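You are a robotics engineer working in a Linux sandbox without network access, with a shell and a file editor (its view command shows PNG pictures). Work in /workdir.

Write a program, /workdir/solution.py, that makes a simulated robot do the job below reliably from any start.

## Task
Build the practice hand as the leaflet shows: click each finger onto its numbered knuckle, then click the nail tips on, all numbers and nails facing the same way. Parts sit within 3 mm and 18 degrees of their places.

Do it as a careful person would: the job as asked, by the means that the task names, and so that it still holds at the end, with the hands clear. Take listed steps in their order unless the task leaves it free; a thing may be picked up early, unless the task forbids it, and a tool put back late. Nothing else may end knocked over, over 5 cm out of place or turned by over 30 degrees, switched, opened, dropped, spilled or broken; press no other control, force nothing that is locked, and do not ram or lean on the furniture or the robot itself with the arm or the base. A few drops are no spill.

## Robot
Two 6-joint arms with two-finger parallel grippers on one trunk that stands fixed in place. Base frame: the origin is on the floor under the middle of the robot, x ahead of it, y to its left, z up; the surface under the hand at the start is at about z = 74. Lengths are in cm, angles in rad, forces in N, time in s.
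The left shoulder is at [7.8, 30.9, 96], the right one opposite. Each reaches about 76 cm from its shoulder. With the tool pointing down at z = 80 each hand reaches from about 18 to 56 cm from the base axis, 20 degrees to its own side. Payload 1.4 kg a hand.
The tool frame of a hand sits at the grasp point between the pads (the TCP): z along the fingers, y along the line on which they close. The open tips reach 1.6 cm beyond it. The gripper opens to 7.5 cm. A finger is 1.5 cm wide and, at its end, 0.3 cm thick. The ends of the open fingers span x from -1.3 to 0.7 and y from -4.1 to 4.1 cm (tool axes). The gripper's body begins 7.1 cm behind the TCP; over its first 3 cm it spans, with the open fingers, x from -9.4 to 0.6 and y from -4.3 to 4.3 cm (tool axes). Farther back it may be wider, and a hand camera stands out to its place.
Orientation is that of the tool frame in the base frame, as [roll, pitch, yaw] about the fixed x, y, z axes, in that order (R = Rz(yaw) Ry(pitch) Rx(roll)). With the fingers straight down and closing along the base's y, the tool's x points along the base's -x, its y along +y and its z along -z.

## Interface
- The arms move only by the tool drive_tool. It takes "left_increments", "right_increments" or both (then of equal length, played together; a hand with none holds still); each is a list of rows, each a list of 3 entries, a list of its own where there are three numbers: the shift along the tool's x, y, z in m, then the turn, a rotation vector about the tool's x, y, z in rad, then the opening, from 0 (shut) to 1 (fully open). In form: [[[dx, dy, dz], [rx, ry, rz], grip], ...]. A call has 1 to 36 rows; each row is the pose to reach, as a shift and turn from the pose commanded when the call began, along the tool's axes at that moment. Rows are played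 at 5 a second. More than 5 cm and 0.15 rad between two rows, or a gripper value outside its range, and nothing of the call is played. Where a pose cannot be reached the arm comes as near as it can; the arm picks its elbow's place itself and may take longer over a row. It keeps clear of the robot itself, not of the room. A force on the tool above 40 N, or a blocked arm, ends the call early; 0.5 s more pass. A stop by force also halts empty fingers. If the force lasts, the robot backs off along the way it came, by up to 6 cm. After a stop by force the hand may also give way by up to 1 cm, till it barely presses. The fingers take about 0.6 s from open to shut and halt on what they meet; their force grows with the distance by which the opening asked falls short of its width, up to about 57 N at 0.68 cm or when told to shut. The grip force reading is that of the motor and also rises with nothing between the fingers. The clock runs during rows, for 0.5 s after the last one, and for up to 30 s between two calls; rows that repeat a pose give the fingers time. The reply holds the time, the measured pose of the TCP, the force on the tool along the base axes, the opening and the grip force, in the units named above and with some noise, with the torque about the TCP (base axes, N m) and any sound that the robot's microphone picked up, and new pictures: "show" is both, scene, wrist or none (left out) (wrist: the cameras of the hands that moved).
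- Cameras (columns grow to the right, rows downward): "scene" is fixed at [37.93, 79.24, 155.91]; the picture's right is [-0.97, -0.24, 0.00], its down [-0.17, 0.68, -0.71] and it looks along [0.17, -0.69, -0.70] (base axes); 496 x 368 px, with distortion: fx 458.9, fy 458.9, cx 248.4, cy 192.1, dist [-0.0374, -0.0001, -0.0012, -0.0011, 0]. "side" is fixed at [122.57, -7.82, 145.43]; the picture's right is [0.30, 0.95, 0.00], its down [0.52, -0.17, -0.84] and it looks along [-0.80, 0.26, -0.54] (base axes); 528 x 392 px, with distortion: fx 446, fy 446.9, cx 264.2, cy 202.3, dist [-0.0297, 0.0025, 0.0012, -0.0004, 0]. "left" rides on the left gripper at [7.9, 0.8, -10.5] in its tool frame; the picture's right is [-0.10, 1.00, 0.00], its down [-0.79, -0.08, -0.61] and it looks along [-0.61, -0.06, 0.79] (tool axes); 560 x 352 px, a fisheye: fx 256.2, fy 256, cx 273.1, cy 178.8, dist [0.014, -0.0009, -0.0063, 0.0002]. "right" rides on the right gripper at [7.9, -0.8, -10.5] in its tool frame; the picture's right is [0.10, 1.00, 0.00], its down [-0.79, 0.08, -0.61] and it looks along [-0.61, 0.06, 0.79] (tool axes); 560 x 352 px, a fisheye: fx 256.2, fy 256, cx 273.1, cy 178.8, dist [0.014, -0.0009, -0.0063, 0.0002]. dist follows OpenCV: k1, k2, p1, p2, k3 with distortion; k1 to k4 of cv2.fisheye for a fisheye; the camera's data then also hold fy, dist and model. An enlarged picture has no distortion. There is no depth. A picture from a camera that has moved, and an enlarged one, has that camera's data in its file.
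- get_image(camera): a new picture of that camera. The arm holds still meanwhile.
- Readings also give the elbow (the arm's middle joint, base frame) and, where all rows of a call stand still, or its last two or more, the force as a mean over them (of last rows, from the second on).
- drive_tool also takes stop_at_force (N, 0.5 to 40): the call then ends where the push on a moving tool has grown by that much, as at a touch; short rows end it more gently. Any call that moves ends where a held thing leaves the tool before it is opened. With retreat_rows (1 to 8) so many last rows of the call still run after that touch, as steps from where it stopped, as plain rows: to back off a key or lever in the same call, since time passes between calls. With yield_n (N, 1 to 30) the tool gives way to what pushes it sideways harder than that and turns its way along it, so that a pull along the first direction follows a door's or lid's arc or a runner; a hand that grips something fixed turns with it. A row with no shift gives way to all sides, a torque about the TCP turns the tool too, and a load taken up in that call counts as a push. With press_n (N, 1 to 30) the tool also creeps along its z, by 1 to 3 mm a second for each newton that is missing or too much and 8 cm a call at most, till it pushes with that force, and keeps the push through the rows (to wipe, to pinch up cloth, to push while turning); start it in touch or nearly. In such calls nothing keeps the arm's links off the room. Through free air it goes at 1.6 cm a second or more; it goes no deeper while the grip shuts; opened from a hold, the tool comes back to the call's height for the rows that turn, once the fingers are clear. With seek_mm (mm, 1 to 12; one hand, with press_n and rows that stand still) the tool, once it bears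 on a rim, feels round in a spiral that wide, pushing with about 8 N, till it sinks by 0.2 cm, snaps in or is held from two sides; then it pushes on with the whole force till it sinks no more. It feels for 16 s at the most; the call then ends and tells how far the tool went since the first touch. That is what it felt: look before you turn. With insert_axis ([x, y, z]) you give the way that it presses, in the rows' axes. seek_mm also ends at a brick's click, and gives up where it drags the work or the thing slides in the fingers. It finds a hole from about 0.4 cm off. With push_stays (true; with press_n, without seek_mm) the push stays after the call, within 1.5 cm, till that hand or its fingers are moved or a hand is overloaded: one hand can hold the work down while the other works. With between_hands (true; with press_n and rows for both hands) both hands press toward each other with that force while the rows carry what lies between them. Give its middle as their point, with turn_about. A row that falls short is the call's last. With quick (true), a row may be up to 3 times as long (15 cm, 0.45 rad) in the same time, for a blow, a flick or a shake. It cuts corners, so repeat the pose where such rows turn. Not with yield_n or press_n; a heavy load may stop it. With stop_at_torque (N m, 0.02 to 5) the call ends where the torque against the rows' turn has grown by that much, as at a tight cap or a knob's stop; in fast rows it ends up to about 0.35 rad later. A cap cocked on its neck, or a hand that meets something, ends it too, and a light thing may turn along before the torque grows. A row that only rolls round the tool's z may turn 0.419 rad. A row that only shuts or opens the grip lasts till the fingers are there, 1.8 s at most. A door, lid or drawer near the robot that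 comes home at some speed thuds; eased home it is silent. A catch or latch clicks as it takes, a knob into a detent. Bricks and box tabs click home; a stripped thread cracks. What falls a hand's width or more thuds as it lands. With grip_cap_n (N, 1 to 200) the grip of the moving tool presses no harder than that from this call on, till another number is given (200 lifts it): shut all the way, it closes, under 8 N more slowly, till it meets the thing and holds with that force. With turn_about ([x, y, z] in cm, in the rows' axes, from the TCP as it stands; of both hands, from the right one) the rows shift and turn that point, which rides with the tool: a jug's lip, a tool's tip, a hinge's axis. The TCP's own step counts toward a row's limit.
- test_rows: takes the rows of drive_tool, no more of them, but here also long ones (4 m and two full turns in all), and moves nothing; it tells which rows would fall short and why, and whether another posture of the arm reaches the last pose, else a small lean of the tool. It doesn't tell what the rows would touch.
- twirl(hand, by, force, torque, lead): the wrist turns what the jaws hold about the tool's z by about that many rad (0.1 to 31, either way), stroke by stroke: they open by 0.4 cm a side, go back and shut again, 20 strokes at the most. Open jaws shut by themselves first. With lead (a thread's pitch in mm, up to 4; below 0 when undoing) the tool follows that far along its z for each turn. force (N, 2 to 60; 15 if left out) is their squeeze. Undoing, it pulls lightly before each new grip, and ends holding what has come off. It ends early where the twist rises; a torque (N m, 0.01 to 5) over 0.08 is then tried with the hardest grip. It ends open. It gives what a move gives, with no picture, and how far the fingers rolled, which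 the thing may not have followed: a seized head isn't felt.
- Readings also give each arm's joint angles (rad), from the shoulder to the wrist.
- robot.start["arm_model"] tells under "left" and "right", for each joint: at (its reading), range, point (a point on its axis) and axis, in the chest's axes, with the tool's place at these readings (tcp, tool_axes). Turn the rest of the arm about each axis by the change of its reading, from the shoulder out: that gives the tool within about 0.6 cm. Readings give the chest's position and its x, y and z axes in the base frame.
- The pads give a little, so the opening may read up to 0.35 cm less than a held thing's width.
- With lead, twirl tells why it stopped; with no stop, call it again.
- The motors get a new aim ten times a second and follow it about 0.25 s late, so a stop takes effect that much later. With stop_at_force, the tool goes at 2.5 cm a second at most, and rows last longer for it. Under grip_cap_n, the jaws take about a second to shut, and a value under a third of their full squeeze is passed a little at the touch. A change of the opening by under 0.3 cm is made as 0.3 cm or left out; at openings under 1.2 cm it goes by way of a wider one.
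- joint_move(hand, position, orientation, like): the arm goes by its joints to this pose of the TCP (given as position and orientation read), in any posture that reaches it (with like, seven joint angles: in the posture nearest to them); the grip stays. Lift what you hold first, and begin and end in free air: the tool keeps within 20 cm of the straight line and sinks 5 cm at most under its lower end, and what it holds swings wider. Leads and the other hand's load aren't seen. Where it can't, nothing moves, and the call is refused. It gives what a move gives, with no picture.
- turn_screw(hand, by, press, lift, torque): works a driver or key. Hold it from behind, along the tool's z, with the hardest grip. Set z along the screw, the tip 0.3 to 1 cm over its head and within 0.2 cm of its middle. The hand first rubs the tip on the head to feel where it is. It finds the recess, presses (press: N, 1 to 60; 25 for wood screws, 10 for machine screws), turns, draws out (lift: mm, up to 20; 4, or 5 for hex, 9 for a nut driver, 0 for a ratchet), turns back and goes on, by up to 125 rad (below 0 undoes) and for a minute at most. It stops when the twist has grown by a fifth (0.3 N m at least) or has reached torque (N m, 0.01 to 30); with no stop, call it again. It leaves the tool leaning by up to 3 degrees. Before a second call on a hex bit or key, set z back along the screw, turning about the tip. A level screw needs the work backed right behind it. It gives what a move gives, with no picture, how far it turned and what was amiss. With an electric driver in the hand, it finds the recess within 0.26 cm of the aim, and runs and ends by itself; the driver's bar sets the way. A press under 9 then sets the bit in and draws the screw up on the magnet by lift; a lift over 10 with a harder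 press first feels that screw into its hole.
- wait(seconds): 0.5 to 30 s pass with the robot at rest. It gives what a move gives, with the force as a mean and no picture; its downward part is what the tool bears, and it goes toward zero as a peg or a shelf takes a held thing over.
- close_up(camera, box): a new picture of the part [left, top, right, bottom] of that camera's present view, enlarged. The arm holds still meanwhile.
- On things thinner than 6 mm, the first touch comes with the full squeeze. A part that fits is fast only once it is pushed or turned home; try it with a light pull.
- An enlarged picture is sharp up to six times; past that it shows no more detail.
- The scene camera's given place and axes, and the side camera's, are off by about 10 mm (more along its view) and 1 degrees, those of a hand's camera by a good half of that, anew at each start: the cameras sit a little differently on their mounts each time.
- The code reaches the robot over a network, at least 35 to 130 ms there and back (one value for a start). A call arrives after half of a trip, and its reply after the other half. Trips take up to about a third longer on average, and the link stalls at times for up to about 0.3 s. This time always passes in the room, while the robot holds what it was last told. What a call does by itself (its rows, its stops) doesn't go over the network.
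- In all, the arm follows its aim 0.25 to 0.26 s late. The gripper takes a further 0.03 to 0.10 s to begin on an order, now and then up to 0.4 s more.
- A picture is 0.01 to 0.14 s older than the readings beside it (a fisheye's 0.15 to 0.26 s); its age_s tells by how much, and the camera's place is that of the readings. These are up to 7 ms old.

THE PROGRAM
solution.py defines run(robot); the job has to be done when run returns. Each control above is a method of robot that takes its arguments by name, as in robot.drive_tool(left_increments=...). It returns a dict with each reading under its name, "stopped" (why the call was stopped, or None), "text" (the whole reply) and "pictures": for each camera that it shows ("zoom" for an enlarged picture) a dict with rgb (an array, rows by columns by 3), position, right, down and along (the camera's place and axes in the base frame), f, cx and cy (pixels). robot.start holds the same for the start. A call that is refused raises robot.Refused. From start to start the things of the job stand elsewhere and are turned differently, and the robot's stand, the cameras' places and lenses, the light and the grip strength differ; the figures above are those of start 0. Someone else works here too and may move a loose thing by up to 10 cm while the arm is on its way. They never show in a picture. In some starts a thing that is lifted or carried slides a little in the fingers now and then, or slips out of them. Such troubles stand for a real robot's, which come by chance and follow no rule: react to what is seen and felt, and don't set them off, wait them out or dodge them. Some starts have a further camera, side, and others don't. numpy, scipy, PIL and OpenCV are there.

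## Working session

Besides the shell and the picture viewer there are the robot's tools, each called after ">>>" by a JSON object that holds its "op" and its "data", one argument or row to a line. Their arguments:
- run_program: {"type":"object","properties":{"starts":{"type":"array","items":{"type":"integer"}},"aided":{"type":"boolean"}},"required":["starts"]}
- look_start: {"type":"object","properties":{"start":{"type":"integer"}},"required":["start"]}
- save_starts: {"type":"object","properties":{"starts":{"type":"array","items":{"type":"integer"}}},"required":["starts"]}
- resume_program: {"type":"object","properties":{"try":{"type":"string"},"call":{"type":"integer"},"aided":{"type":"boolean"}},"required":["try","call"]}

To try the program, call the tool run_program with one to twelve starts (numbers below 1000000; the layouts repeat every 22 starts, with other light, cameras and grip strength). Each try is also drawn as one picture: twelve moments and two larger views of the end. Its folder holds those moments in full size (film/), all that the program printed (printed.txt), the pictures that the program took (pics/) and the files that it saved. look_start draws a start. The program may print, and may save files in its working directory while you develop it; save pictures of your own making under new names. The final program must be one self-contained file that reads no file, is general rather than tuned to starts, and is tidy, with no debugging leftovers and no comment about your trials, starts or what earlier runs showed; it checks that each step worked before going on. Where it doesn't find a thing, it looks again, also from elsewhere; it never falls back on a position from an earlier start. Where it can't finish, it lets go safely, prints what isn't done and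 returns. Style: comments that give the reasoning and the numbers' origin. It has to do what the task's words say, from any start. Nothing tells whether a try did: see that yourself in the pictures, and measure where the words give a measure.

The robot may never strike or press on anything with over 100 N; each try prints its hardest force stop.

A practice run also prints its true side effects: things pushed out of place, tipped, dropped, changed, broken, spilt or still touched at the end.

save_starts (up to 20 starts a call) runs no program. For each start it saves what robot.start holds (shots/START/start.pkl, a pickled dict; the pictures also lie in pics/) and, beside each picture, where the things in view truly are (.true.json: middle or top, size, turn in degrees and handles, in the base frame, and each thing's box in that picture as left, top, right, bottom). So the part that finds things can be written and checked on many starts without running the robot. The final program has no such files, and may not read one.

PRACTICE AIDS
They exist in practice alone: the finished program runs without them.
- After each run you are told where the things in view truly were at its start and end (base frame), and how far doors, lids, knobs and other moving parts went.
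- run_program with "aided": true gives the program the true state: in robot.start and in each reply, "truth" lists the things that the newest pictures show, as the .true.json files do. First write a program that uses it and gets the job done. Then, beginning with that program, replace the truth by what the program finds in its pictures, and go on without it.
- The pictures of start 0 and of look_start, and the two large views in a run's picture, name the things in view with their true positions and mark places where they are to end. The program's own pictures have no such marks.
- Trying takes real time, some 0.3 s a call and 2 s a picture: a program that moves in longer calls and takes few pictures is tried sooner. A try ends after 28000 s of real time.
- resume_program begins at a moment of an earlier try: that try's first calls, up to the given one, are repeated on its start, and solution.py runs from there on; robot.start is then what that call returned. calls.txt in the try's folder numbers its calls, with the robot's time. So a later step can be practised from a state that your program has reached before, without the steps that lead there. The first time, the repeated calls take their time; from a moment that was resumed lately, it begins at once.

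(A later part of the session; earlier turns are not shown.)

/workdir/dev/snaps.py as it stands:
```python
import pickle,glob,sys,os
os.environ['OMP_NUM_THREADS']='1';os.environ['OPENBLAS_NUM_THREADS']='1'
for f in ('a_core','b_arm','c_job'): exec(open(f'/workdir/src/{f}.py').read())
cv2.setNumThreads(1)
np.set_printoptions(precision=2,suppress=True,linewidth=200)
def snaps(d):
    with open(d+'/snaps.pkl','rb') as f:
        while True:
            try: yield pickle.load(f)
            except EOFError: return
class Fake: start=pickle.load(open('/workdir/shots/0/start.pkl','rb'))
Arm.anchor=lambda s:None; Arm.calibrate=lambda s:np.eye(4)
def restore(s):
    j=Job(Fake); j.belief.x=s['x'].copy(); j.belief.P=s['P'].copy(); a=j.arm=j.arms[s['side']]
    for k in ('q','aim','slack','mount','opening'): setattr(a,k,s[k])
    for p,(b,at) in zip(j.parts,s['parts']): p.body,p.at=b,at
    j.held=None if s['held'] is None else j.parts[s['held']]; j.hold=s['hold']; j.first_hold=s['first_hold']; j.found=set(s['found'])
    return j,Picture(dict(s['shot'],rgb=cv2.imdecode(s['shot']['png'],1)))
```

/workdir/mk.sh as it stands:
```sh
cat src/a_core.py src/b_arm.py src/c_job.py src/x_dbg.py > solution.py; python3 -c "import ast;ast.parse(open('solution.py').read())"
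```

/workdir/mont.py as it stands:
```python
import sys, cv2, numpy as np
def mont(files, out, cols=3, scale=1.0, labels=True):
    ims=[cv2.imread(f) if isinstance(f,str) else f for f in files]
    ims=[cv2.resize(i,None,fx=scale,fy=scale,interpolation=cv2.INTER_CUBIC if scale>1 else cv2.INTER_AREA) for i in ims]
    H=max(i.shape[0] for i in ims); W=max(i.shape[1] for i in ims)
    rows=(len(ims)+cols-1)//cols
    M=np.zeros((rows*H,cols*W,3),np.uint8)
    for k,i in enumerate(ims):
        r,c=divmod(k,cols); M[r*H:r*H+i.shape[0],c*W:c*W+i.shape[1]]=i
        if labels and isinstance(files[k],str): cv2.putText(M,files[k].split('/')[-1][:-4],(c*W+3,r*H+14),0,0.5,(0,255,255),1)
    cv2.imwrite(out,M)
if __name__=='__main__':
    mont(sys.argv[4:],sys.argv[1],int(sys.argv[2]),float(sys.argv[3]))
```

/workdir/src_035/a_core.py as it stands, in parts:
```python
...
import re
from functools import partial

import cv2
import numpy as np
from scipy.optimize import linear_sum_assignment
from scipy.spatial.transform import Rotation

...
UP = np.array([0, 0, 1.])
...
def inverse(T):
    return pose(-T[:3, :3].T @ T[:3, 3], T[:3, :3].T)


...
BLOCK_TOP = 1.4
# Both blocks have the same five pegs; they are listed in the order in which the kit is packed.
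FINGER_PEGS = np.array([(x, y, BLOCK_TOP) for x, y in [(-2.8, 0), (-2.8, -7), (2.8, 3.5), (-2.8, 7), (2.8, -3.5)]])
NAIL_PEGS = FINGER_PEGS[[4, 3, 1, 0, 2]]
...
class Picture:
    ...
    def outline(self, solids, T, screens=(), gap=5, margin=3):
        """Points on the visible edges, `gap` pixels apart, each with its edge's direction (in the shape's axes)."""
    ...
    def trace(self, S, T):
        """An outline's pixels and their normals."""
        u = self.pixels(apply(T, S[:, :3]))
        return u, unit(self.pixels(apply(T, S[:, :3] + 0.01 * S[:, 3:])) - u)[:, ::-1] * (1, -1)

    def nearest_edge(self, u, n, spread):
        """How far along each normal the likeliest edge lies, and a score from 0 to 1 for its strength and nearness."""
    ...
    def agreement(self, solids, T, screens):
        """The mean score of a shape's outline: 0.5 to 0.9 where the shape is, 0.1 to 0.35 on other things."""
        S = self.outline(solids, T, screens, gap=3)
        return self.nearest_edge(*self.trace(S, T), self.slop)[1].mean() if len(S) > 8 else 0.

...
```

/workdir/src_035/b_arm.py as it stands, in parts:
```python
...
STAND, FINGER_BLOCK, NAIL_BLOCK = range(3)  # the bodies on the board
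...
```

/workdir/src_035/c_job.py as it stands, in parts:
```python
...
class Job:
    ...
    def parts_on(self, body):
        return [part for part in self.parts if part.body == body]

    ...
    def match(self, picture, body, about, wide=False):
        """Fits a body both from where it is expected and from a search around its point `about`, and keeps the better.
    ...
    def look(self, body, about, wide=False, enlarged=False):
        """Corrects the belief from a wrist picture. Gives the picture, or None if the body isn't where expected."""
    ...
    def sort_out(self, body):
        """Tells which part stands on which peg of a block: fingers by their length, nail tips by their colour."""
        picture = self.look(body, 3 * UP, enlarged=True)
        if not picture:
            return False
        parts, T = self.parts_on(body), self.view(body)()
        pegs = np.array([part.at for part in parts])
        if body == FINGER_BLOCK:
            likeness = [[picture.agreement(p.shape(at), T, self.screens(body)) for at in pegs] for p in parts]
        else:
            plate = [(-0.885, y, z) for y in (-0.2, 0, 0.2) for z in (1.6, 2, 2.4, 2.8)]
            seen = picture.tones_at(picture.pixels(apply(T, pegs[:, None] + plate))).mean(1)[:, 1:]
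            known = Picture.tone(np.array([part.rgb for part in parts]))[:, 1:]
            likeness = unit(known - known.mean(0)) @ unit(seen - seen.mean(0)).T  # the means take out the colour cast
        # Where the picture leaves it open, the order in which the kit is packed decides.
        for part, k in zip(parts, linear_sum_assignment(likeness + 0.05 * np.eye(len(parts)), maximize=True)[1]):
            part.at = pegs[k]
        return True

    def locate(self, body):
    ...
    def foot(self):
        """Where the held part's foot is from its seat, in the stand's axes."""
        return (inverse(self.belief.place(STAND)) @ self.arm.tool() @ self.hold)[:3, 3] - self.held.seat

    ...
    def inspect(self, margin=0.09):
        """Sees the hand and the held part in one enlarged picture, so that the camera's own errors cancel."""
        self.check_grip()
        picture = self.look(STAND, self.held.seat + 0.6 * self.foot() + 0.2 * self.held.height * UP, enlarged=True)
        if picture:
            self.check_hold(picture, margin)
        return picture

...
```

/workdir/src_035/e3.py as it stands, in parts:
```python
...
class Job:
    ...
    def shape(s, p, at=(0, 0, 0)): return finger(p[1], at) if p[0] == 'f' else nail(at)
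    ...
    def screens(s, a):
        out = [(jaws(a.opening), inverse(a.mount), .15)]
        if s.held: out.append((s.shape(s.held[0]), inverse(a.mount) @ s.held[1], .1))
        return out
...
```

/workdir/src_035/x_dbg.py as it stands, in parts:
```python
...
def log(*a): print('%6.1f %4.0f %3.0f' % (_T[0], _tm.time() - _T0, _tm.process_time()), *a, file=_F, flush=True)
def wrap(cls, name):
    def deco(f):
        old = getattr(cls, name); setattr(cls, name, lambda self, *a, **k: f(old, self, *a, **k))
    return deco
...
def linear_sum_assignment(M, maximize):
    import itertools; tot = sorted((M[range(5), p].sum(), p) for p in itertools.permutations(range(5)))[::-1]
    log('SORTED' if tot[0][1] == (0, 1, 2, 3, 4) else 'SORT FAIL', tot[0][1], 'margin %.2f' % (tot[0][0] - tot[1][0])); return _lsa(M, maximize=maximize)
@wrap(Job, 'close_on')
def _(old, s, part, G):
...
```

```bash
cd /workdir && cat > dev/sortt.py <<'E'
exec(open('/workdir/dev/snaps.py').read())
import itertools
from multiprocessing import Pool
def margin(M):
    tot=sorted(((M[range(5),p].sum(),p) for p in itertools.permutations(range(5))),reverse=True)
    true=M[range(5),range(5)].sum()
    other=[t for t in tot if t[1]!=(0,1,2,3,4)][0]
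    return true-other[0], other[1]
def agr(pic,solids,T,screens,gap=1.5,keep=None):
    S=pic.outline(solids,T,screens,gap=gap)
    if keep is not None: S=S[S[:,2]>keep]
    return pic.nearest_edge(*pic.trace(S,T),pic.slop)[1].mean() if len(S)>8 else 0.
def one(d):
    for s in snaps(d):
        if s['kind']=='match' and s['args'][0]==FINGER_BLOCK and np.allclose(s['args'][1],3*UP) and s['shot'].get('model')!='fisheye':
            j,pic=restore(s)
            T,doubt,sc=j.match(pic,FINGER_BLOCK,3*UP)
            parts=j.parts_on(FINGER_BLOCK); pegs=np.array([p.at for p in parts])
            scr=j.screens(FINGER_BLOCK)
            A=np.array([[pic.agreement(p.shape(at),T,scr) for at in pegs] for p in parts])
            B=np.array([[agr(pic,p.shape(at)[1:],T,scr) for at in pegs] for p in parts])
            C=np.array([[agr(pic,p.shape(at),T,scr,keep=BLOCK_TOP+p.height-0.9) for at in pegs] for p in parts])
            eye=inverse(T)[:3,3]
            return d[-14:], margin(A)[0], margin(B)[0], margin(C)[0], margin(A+B)[0],margin(A+C)[0], eye.round()
if __name__=='__main__':
    ds=sorted(glob.glob('/workdir/runs/03[57]_start*')+glob.glob('/workdir/runs/029_start*')+glob.glob('/workdir/runs/028_start*'))
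    with Pool(2) as p:
        R=[r for r in p.map(one,ds) if r]
    for r in sorted(R,key=lambda r:r[2])[:22]: print(r[0],np.array(r[1:6]),r[6])
E
python3 dev/sortt.py
```

```text
s/029_start151 [0.16 0.06 0.27 0.22 0.43] [-17. -18.  36.]
s/028_start137 [0.02 0.1  0.13 0.24 0.15] [-26. -33.  36.]
s/028_start126 [0.1  0.18 0.24 0.41 0.39] [-23. -22.  36.]
s/029_start181 [0.05 0.19 0.13 0.25 0.21] [-26. -33.  37.]
s/029_start159 [0.06 0.21 0.14 0.41 0.2 ] [-26. -33.  36.]
s/037_start555 [0.14 0.22 0.22 0.36 0.39] [-26. -33.  37.]
s/035_start152 [0.13 0.22 0.25 0.4  0.47] [-22. -21.  36.]
s/028_start123 [0.16 0.24 0.24 0.5  0.49] [-23. -21.  36.]
s/029_start148 [0.1  0.25 0.19 0.48 0.43] [-23. -23.  36.]
s/029_start142 [0.13 0.28 0.26 0.52 0.5 ] [-22. -20.  37.]
s/035_start151 [0.24 0.3  0.38 0.57 0.69] [-18. -19.  36.]
s/035_start161 [0.13 0.3  0.34 0.52 0.62] [-22. -26.  36.]
037_start40213 [0.2  0.32 0.26 0.58 0.53] [-19. -19.  36.]
s/028_start120 [0.18 0.32 0.27 0.59 0.53] [-23. -21.  37.]
037_start16180 [0.16 0.33 0.31 0.51 0.55] [-23. -21.  36.]
s/029_start145 [0.16 0.34 0.37 0.55 0.61] [-23. -21.  35.]
s/028_start104 [0.18 0.34 0.26 0.65 0.57] [-23. -23.  36.]
s/028_start139 [0.13 0.35 0.28 0.57 0.54] [-22. -25.  35.]
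s/035_start148 [0.13 0.38 0.24 0.62 0.5 ] [-23. -23.  36.]
37_start612345 [0.26 0.4  0.4  0.66 0.73] [-18. -19.  36.]
37_start999001 [0.32 0.51 0.58 0.84 0.96] [-22. -17.  37.]
s/035_start157 [0.32 0.53 0.59 0.86 0.93] [-23. -17.  36.]
```

```bash
cd /workdir && for d in 029_start151 028_start137 028_start126 037_start7778; do grep -n "SORTED" -B2 runs/$d/log.txt | head -3; done; ls runs/029_start151/*.jpg | head -4; ls runs/028_start137/*.jpg | head -4;  ls runs/028_start126/*.jpg | head -3; ls runs/037_start7778/*.jpg | head -2
```

```text
7-  13.3   12   3 LOCATED 1 [0.66 0.45 0.41 0.33 0.16] [44.21 32.99 -0.06] 74.54728145953051
8-  13.3   14   3 #9  look 1 e q 0.70 corr [-0.55  0.18 -0.07] 
9:  13.3   14   3 SORTED (0, 1, 2, 3, 4) margin 0.27
8-  13.5   15   3 LOCATED 1 [0.74 0.43 0.35 0.32 0.2 ] [54.85 46.03 -0.1 ] 74.62569024359154
9-  13.5   17   3 #10  look 1 e q 0.73 corr [-0.2   0.02  0.01] 
10:  13.5   17   3 SORTED (0, 1, 2, 3, 4) margin 0.13
8-  15.8   17   3 LOCATED 1 [0.77 0.42 0.41 0.29 0.27] [49.14 38.33 -0.01] 74.9403051507103
9-  15.8   19   3 #10  look 1 e q 0.75 corr [-0.12  0.01  0.  ] 
10:  15.8   19   3 SORTED (0, 1, 2, 3, 4) margin 0.20
4-  10.3    9   2 LOCATED 1 [0.85 0.5  0.36 0.33 0.26] [43.34 27.94  0.02] 74.65837290074029
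5-  10.3   11   2 #7  look 1 e q 0.79 corr [-0.01 -0.09  0.05] 
6:  10.3   11   2 SORTED (0, 1, 2, 3, 4) margin 0.55
runs/029_start151/v009_look.jpg
runs/029_start151/v011_look.jpg
runs/029_start151/v013_look.jpg
runs/029_start151/v017_look.jpg
runs/028_start137/v010_look.jpg
runs/028_start137/v012_look.jpg
runs/028_start137/v014_look.jpg
runs/028_start137/v019_look.jpg
runs/028_start126/v010_look.jpg
runs/028_start126/v012_look.jpg
runs/028_start126/v014_look.jpg
runs/037_start7778/v007_look.jpg
runs/037_start7778/v011_look.jpg
```

```bash
cd /workdir && python3 mont.py pics/a.png 2 0.9 runs/029_start151/v009_look.jpg runs/028_start137/v010_look.jpg runs/028_start126/v010_look.jpg runs/037_start7778/v007_look.jpg
```

```text
(no output)
```

View /workdir/pics/a.png

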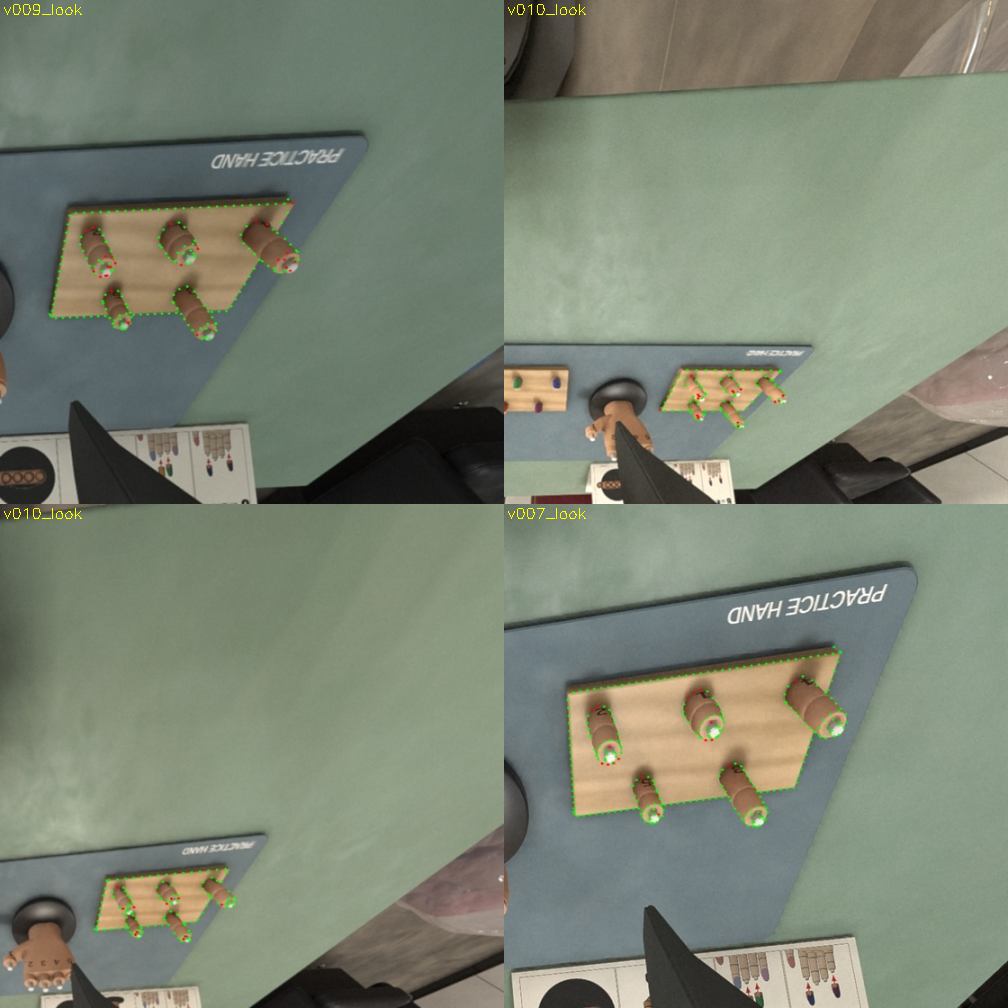

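```bash
cd /workdir && python3 - <<'E'
import re
def sub(f,a,b):
    s=open(f).read(); assert s.count(a)==1,(f,a,s.count(a)); open(f,'w').write(s.replace(a,b))
sub('src/a_core.py',"from functools import partial\n","from functools import partial\nfrom itertools import permutations\n")
sub('src/a_core.py',"from scipy.optimize import linear_sum_assignment\n","")
sub('src/a_core.py',"# Both blocks have the same five pegs; they are listed in the order in which the kit is packed.\n",
 "# Both blocks have the same five pegs. The parts' order on them is a first guess, till `sort_out` has seen it.\n")
sub('src/a_core.py',"S = self.outline(solids, T, screens, gap=3)","S = self.outline(solids, T, screens, gap=1.5)")
sub('src/c_job.py','''        """Tells which part stands on which peg of a block: fingers by their length, nail tips by their colour."""
''','''        """Sees which part stands on which peg: fingers by length, nail tips by colour. Tells if that is clear."""
''')
sub('src/c_job.py','''        if body == FINGER_BLOCK:
            likeness = [[picture.agreement(p.shape(at), T, self.screens(body)) for at in pegs] for p in parts]
''','''        if body == FINGER_BLOCK:  # the small peg on a finger's tip shows its length best, and counts as much as the rest
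            screens = self.screens(body)
            likeness = np.array([[sum(picture.agreement([solid], T, screens) for solid in part.shape(at))
                                  for at in pegs] for part in parts])
''')
sub('src/c_job.py','''        # Where the picture leaves it open, the order in which the kit is packed decides.
        for part, k in zip(parts, linear_sum_assignment(likeness + 0.05 * np.eye(len(parts)), maximize=True)[1]):
            part.at = pegs[k]
        return True
''','''        *_, (rival, _), (score, order) = sorted((likeness[range(5), k].sum(), k) for k in permutations(range(5)))
        if score - rival < 0.12:  # the grain alone makes a few hundredths
            return False
        for part, k in zip(parts, order):
            part.at = pegs[k]
        return True
''')
sub('src/c_job.py','''        picture = self.look(STAND, self.held.seat + 0.6 * self.foot() + 0.2 * self.held.height * UP, enlarged=True)
''','''        middle = self.held.seat + 0.6 * self.foot() + 0.2 * self.held.height * UP
        picture = self.look(STAND, middle, enlarged=True) or self.look(STAND, middle, wide=True, enlarged=True)
''')
s=open('src/x_dbg.py').read()
a=s.index('_lsa = '); b=s.index("@wrap(Job, 'close_on')")
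s=s[:a]+'''_sorted = sorted
def sorted(it, **k):
    r = _sorted(it, **k)
    if len(r) == 120: log('SORTED' if r[-1][1] == (0, 1, 2, 3, 4) and r[-1][0] - r[-2][0] >= 0.12 else 'SORT FAIL', r[-1][1], 'margin %.2f' % (r[-1][0] - r[-2][0]))
    return r
'''+s[b:]
open('src/x_dbg.py','w').write(s)
E
awk 'length>120' src/a_core.py src/b_arm.py src/c_job.py
cat > dev/sortt.py <<'E'
exec(open('/workdir/dev/snaps.py').read())
from multiprocessing import Pool
_s=sorted; M=[]
def sorted(it,**k):
    r=_s(it,**k)
    if len(r)==120: M.append((r[-1][1]==(0,1,2,3,4),round(r[-1][0]-r[-2][0],2)))
    return r
def one(d):
    del M[:]
    for s in snaps(d):
        if s['kind']=='match' and s['args'][0]!=STAND and np.allclose(s['args'][1],3*UP) and s['shot'].get('model')!='fisheye':
            j,pic=restore(s); j.arm.picture=lambda c=None:pic
            j.sort_out(s['args'][0])
    return d[-14:],list(M)
if __name__=='__main__':
    ds=_s(glob.glob('/workdir/runs/03[57]_start*')+glob.glob('/workdir/runs/029_start*')+glob.glob('/workdir/runs/028_start*'))
    with Pool(2) as p: R=p.map(one,ds)
    print(all(m[0] for r in R for m in r[1]))
    print(np.sort([r[1][0][1] for r in R])); print(np.sort([m[1] for r in R for m in r[1][1:]]))
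E
python3 dev/sortt.py; cat dev/rec.py
```

```text
        if body == FINGER_BLOCK:  # the small peg on a finger's tip shows its length best, and counts as much as the rest
True
[0.24 0.24 0.25 0.33 0.34 0.39 0.41 0.43 0.47 0.48 0.48 0.49 0.51 0.51 0.53 0.55 0.56 0.57 0.58 0.58 0.73 0.74 0.75 0.76 0.78 0.8  0.88 0.89 0.91 0.92 0.96 0.97 0.97 0.97 0.98 0.99 0.99 1.01 1.01
 1.02 1.02 1.03 1.03 1.05 1.06 1.06 1.06 1.1 ]
[0.65 0.66 0.68 0.68 0.68 0.7  0.7  0.7  0.7  0.71 0.72 0.72 0.73 0.73 0.75 0.75 0.75 0.75 0.75 0.76 0.76 0.76 0.76 0.76 0.77 0.77 0.77 0.77 0.78 0.78 0.79 0.79 0.79 0.79 0.8  0.8  0.8  0.81 0.81
 0.81 0.81 0.81 0.82 0.82 0.83 0.83 0.83 0.85 0.86]
exec(open('/workdir/dev/snaps.py').read())
from multiprocessing import Pool
_match=Job.match
def match(s,*a,**k):
    r=_match(s,*a,**k); s.top=max(s.top,r[2]); return r
Job.match=match
def one(d):
    s=next(x for x in snaps(d) if x['kind']=='recognise'); out=[]
    for order in ([0],[1,0],[1,2,0]):
        j,pic=restore(s); row=[]
        for b in order:
            j.top=0; ok=j.recognise(pic,b); row.append('%.2f%s'%(j.top,' ' if ok else '!'))
        out.append(' '.join(row)+' yaw %5.1f z %.1f'%(np.degrees(j.belief.x[3]),j.belief.x[0]))
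    return d.split('/')[-1].ljust(13)+' | '.join(out)
if __name__=='__main__':
    for l in Pool(2).map(one,[os.path.dirname(f) for f in sorted(glob.glob('/workdir/runs/02[6789]_start*/snaps.pkl'))]): print(l)
```

```bash
cd /workdir && python3 - <<'E'
f='src/c_job.py'; s=open(f).read()
s=s.replace("# the small peg on a finger's tip shows its length best, and counts as much as the rest","# the peg on a finger's tip shows its length best, so it counts as much as the rest")
open(f,'w').write(s)
E
awk 'length>120' src/a_core.py src/b_arm.py src/c_job.py; sh mk.sh; python3 -m pyflakes solution.py 2>/dev/null | head; cat dev/dry.py | head -30; python3 -c "print([(n,n%22) for n in (203,225,206,228,204,214,215,220,209,211,218,221)])"
```

```text
import sys
exec(open('/workdir/dev/lay.py').read())
for f in ('a_core','b_arm','c_job'): exec(open(f'/workdir/src/{f}.py').read())
class Fake:
    def __init__(s,k):
        s.start=start(k); s.r={k:v for k,v in s.start.items()}; s.r['stopped']=None; s.r['text']='heard: snap'; s.t=0
        s.T={h:pose(s.r[h+'_position'],Rotation.from_euler('xyz',s.r[h+'_orientation']).as_matrix()) for h in('left','right')}
    def put(s,h,T):
        s.T[h]=T; s.r[h+'_position']=T[:3,3]; s.r[h+'_orientation']=Rotation.from_matrix(T[:3,:3]).as_euler('xyz'); return dict(s.r)
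    def joint_move(s,hand,position,orientation,like): return s.put(hand,s.T[hand])
    def drive_tool(s,**k):
        (n,rows),=k.items(); h=n.split('_')[0]; d,w,g=rows[-1]; s.t+=len(rows)*.2+.5
        s.r[h+'_gripper_width']=max(g*7.5,W[0]); return s.put(h,nudge(s.T[h],np.r_[np.array(d)*100,w]))
W=[0]; BAD=[]; CUR=['']
Arm.calibrate=lambda s: np.eye(4)
_solve=Links.solve; _move=Arm.move
def move(s,*g,**k):
    worst=[0,None]
    def solve(l,goal,q):
        r=_solve(l,goal,q)
        if r[1]>worst[0]: worst[:]=r[1],goal[:3,3],r[0]
        return r
    Links.solve=solve; r=_move(s,*g,**k); Links.solve=_solve; s.sag*=0
    if worst[0]>.2: BAD.append('%s %s miss %.1f at %s q %s'%(CUR[0],s.side,*worst))
    return r
Arm.move=move
def one(k,dx):
    K=pose([dx,0,0])@layout(k); R=Fake(k); j=Job(R); del BAD[:]; sides=[]
    def locate(body):
        j.rise(); j.arm.move(pose((*OVERVIEWS[0][:2],HIGH),leaning(*OVERVIEWS[0][2:])))
[(203, 5), (225, 5), (206, 8), (228, 8), (204, 6), (214, 16), (215, 17), (220, 0), (209, 11), (211, 13), (218, 20), (221, 1)]
```

>>> {"op": "run_program", "data": {
  "starts": [203,206,204,214,215,220,209,211,218,221,205,208]
}}

```text
start 203: the program ran to its end; ended at 519 s after 313 calls; force stops 0; side effects: none; picture: runs/038_start203/film.png
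truly, at the start (base frame, cm): practice hand stand middle [56.1, 27.3, 82.5], turned -93.0 degrees; practice thumb middle [50.8, 47.3, 78.4], turned -93.0 degrees; red nail tip middle [54.3, 4.6, 78.0], turned -93.0 degrees; practice index finger middle [50.4, 40.3, 79.1], turned -93.0 degrees; blue nail tip middle [49.2, 15.3, 78.0], turned -93.0 degrees; practice middle finger middle [56.5, 50.5, 79.6], turned -93.0 degrees; yellow nail tip middle [48.5, 1.3, 78.0], turned -93.0 degrees; practice ring finger middle [51.1, 54.3, 79.3], turned -93.0 degrees; green nail tip middle [48.9, 8.3, 78.0], turned -93.0 degrees; practice little finger middle [56.2, 43.5, 78.6], turned -93.0 degrees; purple nail tip middle [54.6, 11.6, 78.0], turned -93.0 degrees; nail peg block middle [51.7, 8.2, 75.8], turned -93.0 degrees; practice hand board middle [61.1, 27.8, 74.4], turned -93.0 degrees; scrap tray middle [53.5, -17.5, 75.2], turned -90.0 degrees; finger peg block middle [53.5, 47.1, 76.0], turned -93.0 degrees
truly, at the end (base frame, cm): practice hand stand middle [56.1, 27.3, 82.5], turned -93.0 degrees; practice thumb middle [55.9, 21.6, 86.4], turned -92.0 degrees; red nail tip middle [55.8, 21.6, 89.7], turned -93.0 degrees; practice index finger middle [56.0, 24.8, 91.6], turned -94.0 degrees; blue nail tip middle [56.0, 24.8, 95.6], turned -93.0 degrees; practice middle finger middle [56.1, 26.9, 92.5], turned -90.0 degrees; yellow nail tip middle [56.0, 26.9, 97.0], turned -92.0 degrees; practice ring finger middle [56.2, 29.0, 92.0], turned -92.0 degrees; green nail tip middle [56.2, 29.1, 96.2], turned -92.0 degrees; practice little finger middle [56.3, 31.1, 90.4], turned -89.0 degrees; purple nail tip middle [56.3, 31.2, 93.9], turned -92.0 degrees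; finger peg block middle [53.4, 47.0, 76.0], turned -93.0 degrees

start 206: the program ran to its end; ended at 505 s after 285 calls; force stops 0; side effects: none; picture: runs/038_start206/film.png
truly, at the start (base frame, cm): practice hand stand middle [52.0, 2.7, 82.5], turned -88.0 degrees; practice thumb middle [45.1, 22.2, 78.4], turned -88.0 degrees; red nail tip middle [52.0, -20.1, 78.0], turned -88.0 degrees; practice index finger middle [45.3, 15.3, 79.1], turned -88.0 degrees; blue nail tip middle [46.1, -9.7, 78.0], turned -88.0 degrees; practice middle finger middle [50.6, 25.9, 79.6], turned -88.0 degrees; yellow nail tip middle [46.5, -23.7, 78.0], turned -88.0 degrees; practice ring finger middle [44.9, 29.2, 79.3], turned -88.0 degrees; green nail tip middle [46.3, -16.7, 78.0], turned -88.0 degrees; practice little finger middle [50.8, 18.9, 78.6], turned -88.0 degrees; purple nail tip middle [51.8, -13.1, 78.0], turned -88.0 degrees; finger peg block middle [47.9, 22.3, 76.0], turned -88.0 degrees; scrap tray middle [48.5, -37.5, 75.2], turned -90.0 degrees
truly, at the end (base frame, cm): practice hand stand middle [52.1, 2.7, 82.5], turned -88.0 degrees; practice thumb middle [52.3, -3.0, 86.4], turned -88.0 degrees; red nail tip middle [52.2, -3.0, 89.7], turned -88.0 degrees; practice index finger middle [52.2, 0.2, 91.6], turned -85.0 degrees; blue nail tip middle [52.1, 0.2, 95.6], turned -88.0 degrees; practice middle finger middle [52.1, 2.3, 92.5], turned -89.0 degrees; yellow nail tip middle [52.1, 2.3, 97.0], turned -88.0 degrees; practice ring finger middle [52.0, 4.5, 92.0], turned -90.0 degrees; green nail tip middle [52.0, 4.5, 96.3], turned -87.0 degrees; practice little finger middle [51.9, 6.6, 90.4], turned -84.0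 degrees; purple nail tip middle [51.9, 6.6, 93.9], turned -89.0 degrees; scrap tray middle [48.5, -37.5, 75.2], turned -90.0 degrees; finger peg block middle [47.9, 22.3, 76.0], turned -88.0 degrees

start 204: the program ran to its end; ended at 516 s after 290 calls; force stops 0; side effects: none; picture: runs/038_start204/film.png
truly, at the start (base frame, cm): practice hand stand middle [51.4, 7.0, 82.5], turned -92.0 degrees; practice thumb middle [45.7, 26.9, 78.4], turned -92.0 degrees; red nail tip middle [49.9, -15.7, 78.0], turned -92.0 degrees; practice index finger middle [45.5, 19.9, 79.1], turned -92.0 degrees; blue nail tip middle [44.7, -5.1, 78.0], turned -92.0 degrees; practice middle finger middle [51.4, 30.2, 79.6], turned -92.0 degrees; yellow nail tip middle [44.2, -19.1, 78.0], turned -92.0 degrees; practice ring finger middle [45.9, 33.9, 79.3], turned -92.0 degrees; green nail tip middle [44.4, -12.1, 78.0], turned -92.0 degrees; practice little finger middle [51.2, 23.2, 78.6], turned -92.0 degrees; purple nail tip middle [50.1, -8.7, 78.0], turned -92.0 degrees; nail peg block middle [47.3, -12.2, 75.8], turned -92.0 degrees; finger peg block middle [48.5, 26.8, 76.0], turned -92.0 degrees; scrap tray middle [48.5, -37.5, 75.2], turned -90.0 degrees; practice hand board middle [56.4, 7.6, 74.4], turned -92.0 degrees
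truly, at the end (base frame, cm): practice hand stand middle [51.4, 7.0, 82.5], turned -92.0 degrees; practice thumb middle [51.2, 1.3, 86.4], turned -92.0 degrees; red nail tip middle [51.2, 1.3, 89.7], turned -91.0 degrees; practice index finger middle [51.3, 4.5, 91.6], turned -90.0 degrees; blue nail tip middle [51.3, 4.5, 95.6], turned -91.0 degrees; practice middle finger middle [51.4, 6.6, 92.5], turned -92.0 degrees; yellow nail tip middle [51.3, 6.6, 97.0], turned -93.0 degrees; practice ring finger middle [51.5, 8.8, 92.0], turned -93.0 degrees; green nail tip middle [51.4, 8.8, 96.2], turned -92.0 degrees; practice little finger middle [51.5, 10.9, 90.4], turned -89.0 degrees; purple nail tip middle [51.5, 10.9, 93.9], turned -92.0 degrees; scrap tray middle [48.5, -37.5, 75.2], turned -90.0 degrees; finger peg block middle [48.5, 26.9, 76.0], turned -92.0 degrees

start 214: the program ran to its end; ended at 476 s after 278 calls; force stops 0; side effects: none; picture: runs/038_start214/film.png
truly, at the start (base frame, cm): practice hand stand middle [51.8, 19.2, 82.5], turned -89.0 degrees; practice thumb middle [45.0, 38.8, 78.4], turned -89.0 degrees; red nail tip middle [51.6, -3.6, 78.0], turned -89.0 degrees; practice index finger middle [45.1, 31.8, 79.1], turned -89.0 degrees; blue nail tip middle [45.7, 6.8, 78.0], turned -89.0 degrees; practice middle finger middle [50.5, 42.4, 79.6], turned -89.0 degrees; yellow nail tip middle [46.0, -7.2, 78.0], turned -89.0 degrees; practice ring finger middle [44.8, 45.8, 79.3], turned -89.0 degrees; green nail tip middle [45.9, -0.2, 78.0], turned -89.0 degrees; practice little finger middle [50.7, 35.4, 78.6], turned -89.0 degrees; purple nail tip middle [51.4, 3.4, 78.0], turned -89.0 degrees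; finger peg block middle [47.8, 38.9, 76.0], turned -89.0 degrees; scrap tray middle [48.5, -22.5, 75.2], turned -90.0 degrees
truly, at the end (base frame, cm): practice hand stand middle [51.8, 19.2, 82.5], turned -89.0 degrees; practice thumb middle [51.9, 13.5, 86.4], turned -88.0 degrees; red nail tip middle [51.9, 13.5, 89.7], turned -88.0 degrees; practice index finger middle [51.9, 16.7, 91.6], turned -89.0 degrees; blue nail tip middle [51.8, 16.7, 95.6], turned -87.0 degrees; practice middle finger middle [51.8, 18.8, 92.5], turned -91.0 degrees; yellow nail tip middle [51.8, 18.8, 97.0], turned -89.0 degrees; practice ring finger middle [51.8, 21.0, 92.0], turned -89.0 degrees; green nail tip middle [51.7, 21.0, 96.2], turned -88.0 degrees; practice little finger middle [51.7, 23.1, 90.4], turned -86.0 degrees; purple nail tip middle [51.7, 23.1, 93.9], turned -89.0 degrees; finger peg block middle [47.7, 38.8, 76.0], turned -89.0 degrees; scrap tray middle [48.5, -22.5, 75.2], turned -90.0 degrees

start 215: the program ran to its end; ended at 484 s after 268 calls; force stops 0; side effects: none; picture: runs/038_start215/film.png
truly, at the start (base frame, cm): practice hand stand middle [51.3, 3.5, 82.5], turned -90.0 degrees; practice thumb middle [45.0, 23.3, 78.4], turned -90.0 degrees; red nail tip middle [50.4, -19.2, 78.0], turned -90.0 degrees; practice index finger middle [45.0, 16.3, 79.1], turned -90.0 degrees; blue nail tip middle [44.9, -8.7, 78.0], turned -90.0 degrees; practice middle finger middle [50.6, 26.8, 79.6], turned -90.0 degrees; yellow nail tip middle [44.8, -22.7, 78.0], turned -90.0 degrees; practice ring finger middle [45.1, 30.3, 79.3], turned -90.0 degrees; green nail tip middle [44.8, -15.7, 78.0], turned -90.0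 degrees; practice little finger middle [50.6, 19.8, 78.6], turned -90.0 degrees; purple nail tip middle [50.5, -12.2, 78.0], turned -90.0 degrees; nail peg block middle [47.7, -15.7, 75.8], turned -90.0 degrees; scrap tray middle [48.5, -37.5, 75.2], turned -90.0 degrees; finger peg block middle [47.8, 23.3, 76.0], turned -90.0 degrees
truly, at the end (base frame, cm): practice hand stand middle [51.3, 3.6, 82.5], turned -90.0 degrees; practice thumb middle [51.3, -2.1, 86.4], turned -91.0 degrees; red nail tip middle [51.2, -2.1, 89.7], turned -91.0 degrees; practice index finger middle [51.3, 1.1, 91.6], turned -91.0 degrees; blue nail tip middle [51.2, 1.1, 95.6], turned -90.0 degrees; practice middle finger middle [51.3, 3.2, 92.5], turned -93.0 degrees; yellow nail tip middle [51.3, 3.2, 97.0], turned -91.0 degrees; practice ring finger middle [51.3, 5.4, 92.0], turned -93.0 degrees; green nail tip middle [51.3, 5.4, 96.2], turned -89.0 degrees; practice little finger middle [51.3, 7.5, 90.4], turned -89.0 degrees; purple nail tip middle [51.3, 7.5, 93.9], turned -90.0 degrees; scrap tray middle [48.5, -37.5, 75.2], turned -90.0 degrees; finger peg block middle [47.7, 23.3, 76.0], turned -90.0 degrees

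start 220: the program ran to its end; ended at 511 s after 285 calls; force stops 0; side effects: none; picture: runs/038_start220/film.png
truly, at the start (base frame, cm): practice hand stand middle [51.9, 6.1, 82.5], turned -89.0 degrees; practice thumb middle [45.2, 25.7, 78.4], turned -89.0 degrees; red nail tip middle [51.7, -16.7, 78.0], turned -89.0 degrees; practice index finger middle [45.3, 18.7, 79.1], turned -89.0 degrees; blue nail tip middle [45.8, -6.3, 78.0], turned -89.0 degrees; practice middle finger middle [50.7, 29.3, 79.6], turned -89.0 degrees; yellow nail tip middle [46.1, -20.3, 78.0], turned -89.0 degrees; practice ring finger middle [45.0, 32.7, 79.3], turned -89.0 degrees; green nail tip middle [46.0, -13.3, 78.0], turned -89.0 degrees; practice little finger middle [50.8, 22.3, 78.6], turned -89.0 degrees; purple nail tip middle [51.5, -9.7, 78.0], turned -89.0 degrees; nail peg block middle [48.8, -13.2, 75.8], turned -89.0 degrees; finger peg block middle [48.0, 25.8, 76.0], turned -89.0 degrees; scrap tray middle [48.5, -32.5, 75.2], turned -90.0 degrees
truly, at the end (base frame, cm): practice hand stand middle [51.9, 6.1, 82.5], turned -89.0 degrees; practice thumb middle [52.1, 0.4, 86.4], turned -88.0 degrees; red nail tip middle [52.0, 0.4, 89.7], turned -88.0 degrees; practice index finger middle [52.0, 3.6, 91.6], turned -85.0 degrees; blue nail tip middle [51.9, 3.6, 95.7], turned -88.0 degrees; practice middle finger middle [51.9, 5.7, 92.5], turned -88.0 degrees; yellow nail tip middle [51.9, 5.7, 97.0], turned -89.0 degrees; practice ring finger middle [51.9, 7.9, 92.0], turned -92.0 degrees; green nail tip middle [51.8, 7.9, 96.2], turned -89.0 degrees; practice little finger middle [51.8, 10.0, 90.4], turned -85.0 degrees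; purple nail tip middle [51.8, 10.0, 93.9], turned -89.0 degrees; scrap tray middle [48.5, -32.5, 75.2], turned -90.0 degrees; finger peg block middle [47.9, 25.8, 76.0], turned -89.0 degrees

start 209: the program ran to its end; ended at 478 s after 271 calls; force stops 0; side effects: none; picture: runs/038_start209/film.png
truly, at the start (base frame, cm): practice hand stand middle [52.0, 16.4, 82.5], turned -91.0 degrees; practice thumb middle [46.1, 36.3, 78.4], turned -91.0 degrees; red nail tip middle [50.8, -6.3, 78.0], turned -91.0 degrees; practice index finger middle [46.0, 29.3, 79.1], turned -91.0 degrees; blue nail tip middle [45.4, 4.3, 78.0], turned -91.0 degrees; practice middle finger middle [51.8, 39.7, 79.6], turned -91.0 degrees; yellow nail tip middle [45.2, -9.7, 78.0], turned -91.0 degrees; practice ring finger middle [46.3, 43.3, 79.3], turned -91.0 degrees; green nail tip middle [45.3, -2.7, 78.0], turned -91.0 degrees; practice little finger middle [51.7, 32.7, 78.6], turned -91.0 degrees; purple nail tip middle [51.0, 0.7, 78.0], turned -91.0 degrees; finger peg block middle [48.9, 36.2, 76.0], turned -91.0 degrees; scrap tray middle [48.5, -27.5, 75.2], turned -90.0 degrees
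truly, at the end (base frame, cm): practice hand stand middle [52.1, 16.4, 82.5], turned -91.0 degrees; practice thumb middle [52.0, 10.7, 86.4], turned -92.0 degrees; red nail tip middle [51.9, 10.7, 89.7], turned -90.0 degrees; practice index finger middle [52.0, 13.9, 91.6], turned -92.0 degrees; blue nail tip middle [52.0, 13.9, 95.6], turned -90.0 degrees; practice middle finger middle [52.1, 16.0, 92.5], turned -92.0 degrees; yellow nail tip middle [52.0, 16.1, 97.0], turned -92.0 degrees; practice ring finger middle [52.1, 18.2, 92.0], turned -96.0 degrees; green nail tip middle [52.1, 18.2, 96.2], turned -91.0 degrees; practice little finger middle [52.1, 20.3, 90.4], turned -88.0 degrees; purple nail tip middle [52.1, 20.3, 93.9], turned -91.0 degrees; finger peg block middle [48.9, 36.2, 76.0], turned -91.0 degrees; scrap tray middle [48.5, -27.5, 75.2], turned -90.0 degrees

start 211: the program ran to its end; ended at 525 s after 314 calls; force stops 0; side effects: none; picture: runs/038_start211/film.png
truly, at the start (base frame, cm): practice hand stand middle [51.7, 17.2, 82.5], turned -89.0 degrees; practice thumb middle [45.2, 36.9, 78.4], turned -89.0 degrees; red nail tip middle [51.2, -5.6, 78.0], turned -89.0 degrees; practice index finger middle [45.3, 29.9, 79.1], turned -89.0 degrees; blue nail tip middle [45.5, 4.9, 78.0], turned -89.0 degrees; practice middle finger middle [50.8, 40.4, 79.6], turned -89.0 degrees; yellow nail tip middle [45.6, -9.1, 78.0], turned -89.0 degrees; practice ring finger middle [45.2, 43.9, 79.3], turned -89.0 degrees; green nail tip middle [45.6, -2.1, 78.0], turned -89.0 degrees; practice little finger middle [50.9, 33.4, 78.6], turned -89.0 degrees; purple nail tip middle [51.1, 1.4, 78.0], turned -89.0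 degrees; finger peg block middle [48.0, 36.9, 76.0], turned -89.0 degrees; scrap tray middle [48.5, -22.5, 75.2], turned -90.0 degrees
truly, at the end (base frame, cm): practice hand stand middle [51.7, 17.2, 82.5], turned -89.0 degrees; practice thumb middle [51.8, 11.5, 86.4], turned -89.0 degrees; red nail tip middle [51.8, 11.5, 89.7], turned -89.0 degrees; practice index finger middle [51.8, 14.7, 91.6], turned -90.0 degrees; blue nail tip middle [51.7, 14.7, 95.6], turned -88.0 degrees; practice middle finger middle [51.7, 16.8, 92.5], turned -91.0 degrees; yellow nail tip middle [51.7, 16.8, 97.0], turned -90.0 degrees; practice ring finger middle [51.7, 19.0, 92.0], turned -89.0 degrees; green nail tip middle [51.7, 19.0, 96.2], turned -88.0 degrees; practice little finger middle [51.7, 21.1, 90.4], turned -86.0 degrees; purple nail tip middle [51.7, 21.1, 93.9], turned -89.0 degrees; finger peg block middle [48.1, 36.9, 76.0], turned -89.0 degrees; scrap tray middle [48.5, -22.5, 75.2], turned -90.0 degrees

start 218: the program ran to its end; ended at 479 s after 268 calls; force stops 0; side effects: none; picture: runs/038_start218/film.png
truly, at the start (base frame, cm): practice hand stand middle [51.2, 16.7, 82.5], turned -90.0 degrees; practice thumb middle [45.0, 36.4, 78.4], turned -90.0 degrees; red nail tip middle [50.4, -6.1, 78.0], turned -90.0 degrees; practice index finger middle [45.0, 29.4, 79.1], turned -90.0 degrees; blue nail tip middle [44.8, 4.4, 78.0], turned -90.0 degrees; practice middle finger middle [50.6, 39.9, 79.6], turned -90.0 degrees; yellow nail tip middle [44.8, -9.6, 78.0], turned -90.0 degrees; practice ring finger middle [45.0, 43.4, 79.3], turned -90.0 degrees; green nail tip middle [44.8, -2.6, 78.0], turned -90.0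 degrees; practice little finger middle [50.6, 32.9, 78.6], turned -90.0 degrees; purple nail tip middle [50.4, 0.9, 78.0], turned -90.0 degrees; nail peg block middle [47.7, -2.6, 75.8], turned -90.0 degrees; scrap tray middle [48.5, -22.5, 75.2], turned -90.0 degrees; finger peg block middle [47.8, 36.4, 76.0], turned -90.0 degrees; practice hand board middle [56.2, 17.4, 74.4], turned -90.0 degrees
truly, at the end (base frame, cm): practice hand stand middle [51.3, 16.7, 82.5], turned -90.0 degrees; practice thumb middle [51.2, 11.0, 86.4], turned -92.0 degrees; red nail tip middle [51.2, 11.0, 89.7], turned -90.0 degrees; practice index finger middle [51.3, 14.2, 91.6], turned -90.0 degrees; blue nail tip middle [51.2, 14.2, 95.6], turned -89.0 degrees; practice middle finger middle [51.3, 16.3, 92.5], turned -91.0 degrees; yellow nail tip middle [51.2, 16.3, 97.0], turned -90.0 degrees; practice ring finger middle [51.3, 18.5, 92.0], turned -90.0 degrees; green nail tip middle [51.3, 18.5, 96.2], turned -89.0 degrees; practice little finger middle [51.3, 20.6, 90.4], turned -86.0 degrees; purple nail tip middle [51.2, 20.6, 93.9], turned -90.0 degrees; finger peg block middle [47.8, 36.4, 76.0], turned -90.0 degrees; scrap tray middle [48.5, -22.5, 75.2], turned -90.0 degrees
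STOPPED 312.9 stopped in row 13 (right hand): the arm was blocked; the commanded pose is now the measured one

start 221: the program ran to its end; ended at 492 s after 275 calls; force stops 0; side effects: none; picture: runs/038_start221/film.png
truly, at the start (base frame, cm): practice hand stand middle [52.7, 16.6, 82.5], turned -90.0 degrees; practice thumb middle [46.5, 36.4, 78.4], turned -90.0 degrees; red nail tip middle [51.8, -6.1, 78.0], turned -90.0 degrees; practice index finger middle [46.5, 29.4, 79.1], turned -90.0 degrees; blue nail tip middle [46.3, 4.4, 78.0], turned -90.0 degrees; practice middle finger middle [52.1, 39.9, 79.6], turned -90.0 degrees; yellow nail tip middle [46.2, -9.6, 78.0], turned -90.0 degrees; practice ring finger middle [46.6, 43.4, 79.3], turned -90.0 degrees; green nail tip middle [46.2, -2.6, 78.0], turned -90.0 degrees; practice little finger middle [52.1, 32.9, 78.6], turned -90.0 degrees; purple nail tip middle [51.9, 0.9, 78.0], turned -90.0 degrees; scrap tray middle [48.5, -22.5, 75.2], turned -90.0 degrees; nail peg block middle [49.1, -2.6, 75.8], turned -90.0 degrees; finger peg block middle [49.3, 36.4, 76.0], turned -90.0 degrees
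truly, at the end (base frame, cm): practice hand stand middle [52.7, 16.7, 82.5], turned -90.0 degrees; practice thumb middle [52.7, 11.0, 86.4], turned -91.0 degrees; red nail tip middle [52.6, 11.0, 89.7], turned -90.0 degrees; practice index finger middle [52.7, 14.2, 91.6], turned -91.0 degrees; blue nail tip middle [52.6, 14.2, 95.6], turned -90.0 degrees; practice middle finger middle [52.7, 16.3, 92.5], turned -90.0 degrees; yellow nail tip middle [52.7, 16.3, 97.0], turned -90.0 degrees; practice ring finger middle [52.7, 18.5, 92.0], turned -91.0 degrees; green nail tip middle [52.7, 18.5, 96.2], turned -89.0 degrees; practice little finger middle [52.7, 20.6, 90.4], turned -89.0 degrees; purple nail tip middle [52.7, 20.6, 93.9], turned -91.0 degrees; finger peg block middle [49.2, 36.4, 76.0], turned -90.0 degrees

start 205: the program ran to its end; ended at 465 s after 275 calls; force stops 0; side effects: none; picture: runs/038_start205/film.png
truly, at the start (base frame, cm): practice hand stand middle [51.7, 22.0, 82.5], turned -88.0 degrees; practice thumb middle [44.8, 41.5, 78.4], turned -88.0 degrees; red nail tip middle [51.6, -0.8, 78.0], turned -88.0 degrees; practice index finger middle [45.0, 34.5, 79.1], turned -88.0 degrees; blue nail tip middle [45.7, 9.6, 78.0], turned -88.0 degrees; practice middle finger middle [50.3, 45.2, 79.6], turned -88.0 degrees; yellow nail tip middle [46.1, -4.4, 78.0], turned -88.0 degrees; practice ring finger middle [44.6, 48.5, 79.3], turned -88.0 degrees; green nail tip middle [45.9, 2.6, 78.0], turned -88.0 degrees; practice little finger middle [50.5, 38.2, 78.6], turned -88.0 degrees; purple nail tip middle [51.4, 6.2, 78.0], turned -88.0 degrees; nail peg block middle [48.7, 2.6, 75.8], turned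 -88.0 degrees; scrap tray middle [48.5, -17.5, 75.2], turned -90.0 degrees; finger peg block middle [47.6, 41.6, 76.0], turned -88.0 degrees
truly, at the end (base frame, cm): practice hand stand middle [51.7, 22.0, 82.5], turned -88.0 degrees; practice thumb middle [51.9, 16.3, 86.4], turned -88.0 degrees; red nail tip middle [51.8, 16.3, 89.7], turned -88.0 degrees; practice index finger middle [51.8, 19.5, 91.6], turned -84.0 degrees; blue nail tip middle [51.7, 19.5, 95.6], turned -90.0 degrees; practice middle finger middle [51.7, 21.6, 92.5], turned -88.0 degrees; yellow nail tip middle [51.7, 21.7, 97.0], turned -88.0 degrees; practice ring finger middle [51.6, 23.8, 92.0], turned -90.0 degrees; green nail tip middle [51.6, 23.8, 96.2], turned -88.0 degrees; practice little finger middle [51.6, 25.9, 90.4], turned -86.0 degrees; purple nail tip middle [51.5, 25.9, 93.9], turned -88.0 degrees; finger peg block middle [47.6, 41.6, 76.0], turned -89.0 degrees

start 208: the program ran to its end; ended at 484 s after 284 calls; force stops 0; side effects: none; picture: runs/038_start208/film.png
truly, at the start (base frame, cm): practice hand stand middle [51.4, 18.8, 82.5], turned -87.0 degrees; practice thumb middle [44.2, 38.3, 78.4], turned -87.0 degrees; red nail tip middle [51.7, -3.9, 78.0], turned -87.0 degrees; practice index finger middle [44.5, 31.3, 79.1], turned -87.0 degrees; blue nail tip middle [45.6, 6.3, 78.0], turned -87.0 degrees; practice middle finger middle [49.6, 42.0, 79.6], turned -87.0 degrees; yellow nail tip middle [46.3, -7.7, 78.0], turned -87.0 degrees; practice ring finger middle [43.9, 45.3, 79.3], turned -87.0 degrees; green nail tip middle [45.9, -0.7, 78.0], turned -87.0 degrees; practice little finger middle [50.0, 35.0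, 78.6], turned -87.0 degrees; purple nail tip middle [51.4, 3.1, 78.0], turned -87.0 degrees; finger peg block middle [47.0, 38.4, 76.0], turned -87.0 degrees; nail peg block middle [48.8, -0.5, 75.8], turned -87.0 degrees; scrap tray middle [48.5, -22.5, 75.2], turned -90.0 degrees
truly, at the end (base frame, cm): practice hand stand middle [51.4, 18.9, 82.5], turned -87.0 degrees; practice thumb middle [51.7, 13.2, 86.4], turned -87.0 degrees; red nail tip middle [51.6, 13.2, 89.7], turned -87.0 degrees; practice index finger middle [51.5, 16.4, 91.6], turned -88.0 degrees; blue nail tip middle [51.5, 16.4, 95.6], turned -87.0 degrees; practice middle finger middle [51.4, 18.5, 92.5], turned -88.0 degrees; yellow nail tip middle [51.4, 18.5, 97.0], turned -88.0 degrees; practice ring finger middle [51.3, 20.6, 92.0], turned -88.0 degrees; green nail tip middle [51.3, 20.7, 96.2], turned -87.0 degrees; practice little finger middle [51.2, 22.7, 90.4], turned -87.0 degrees; purple nail tip middle [51.2, 22.8, 93.9], turned -87.0 degrees; finger peg block middle [46.9, 38.4, 76.0], turned -88.0 degrees; scrap tray middle [48.5, -22.5, 75.2], turned -90.0 degrees
```

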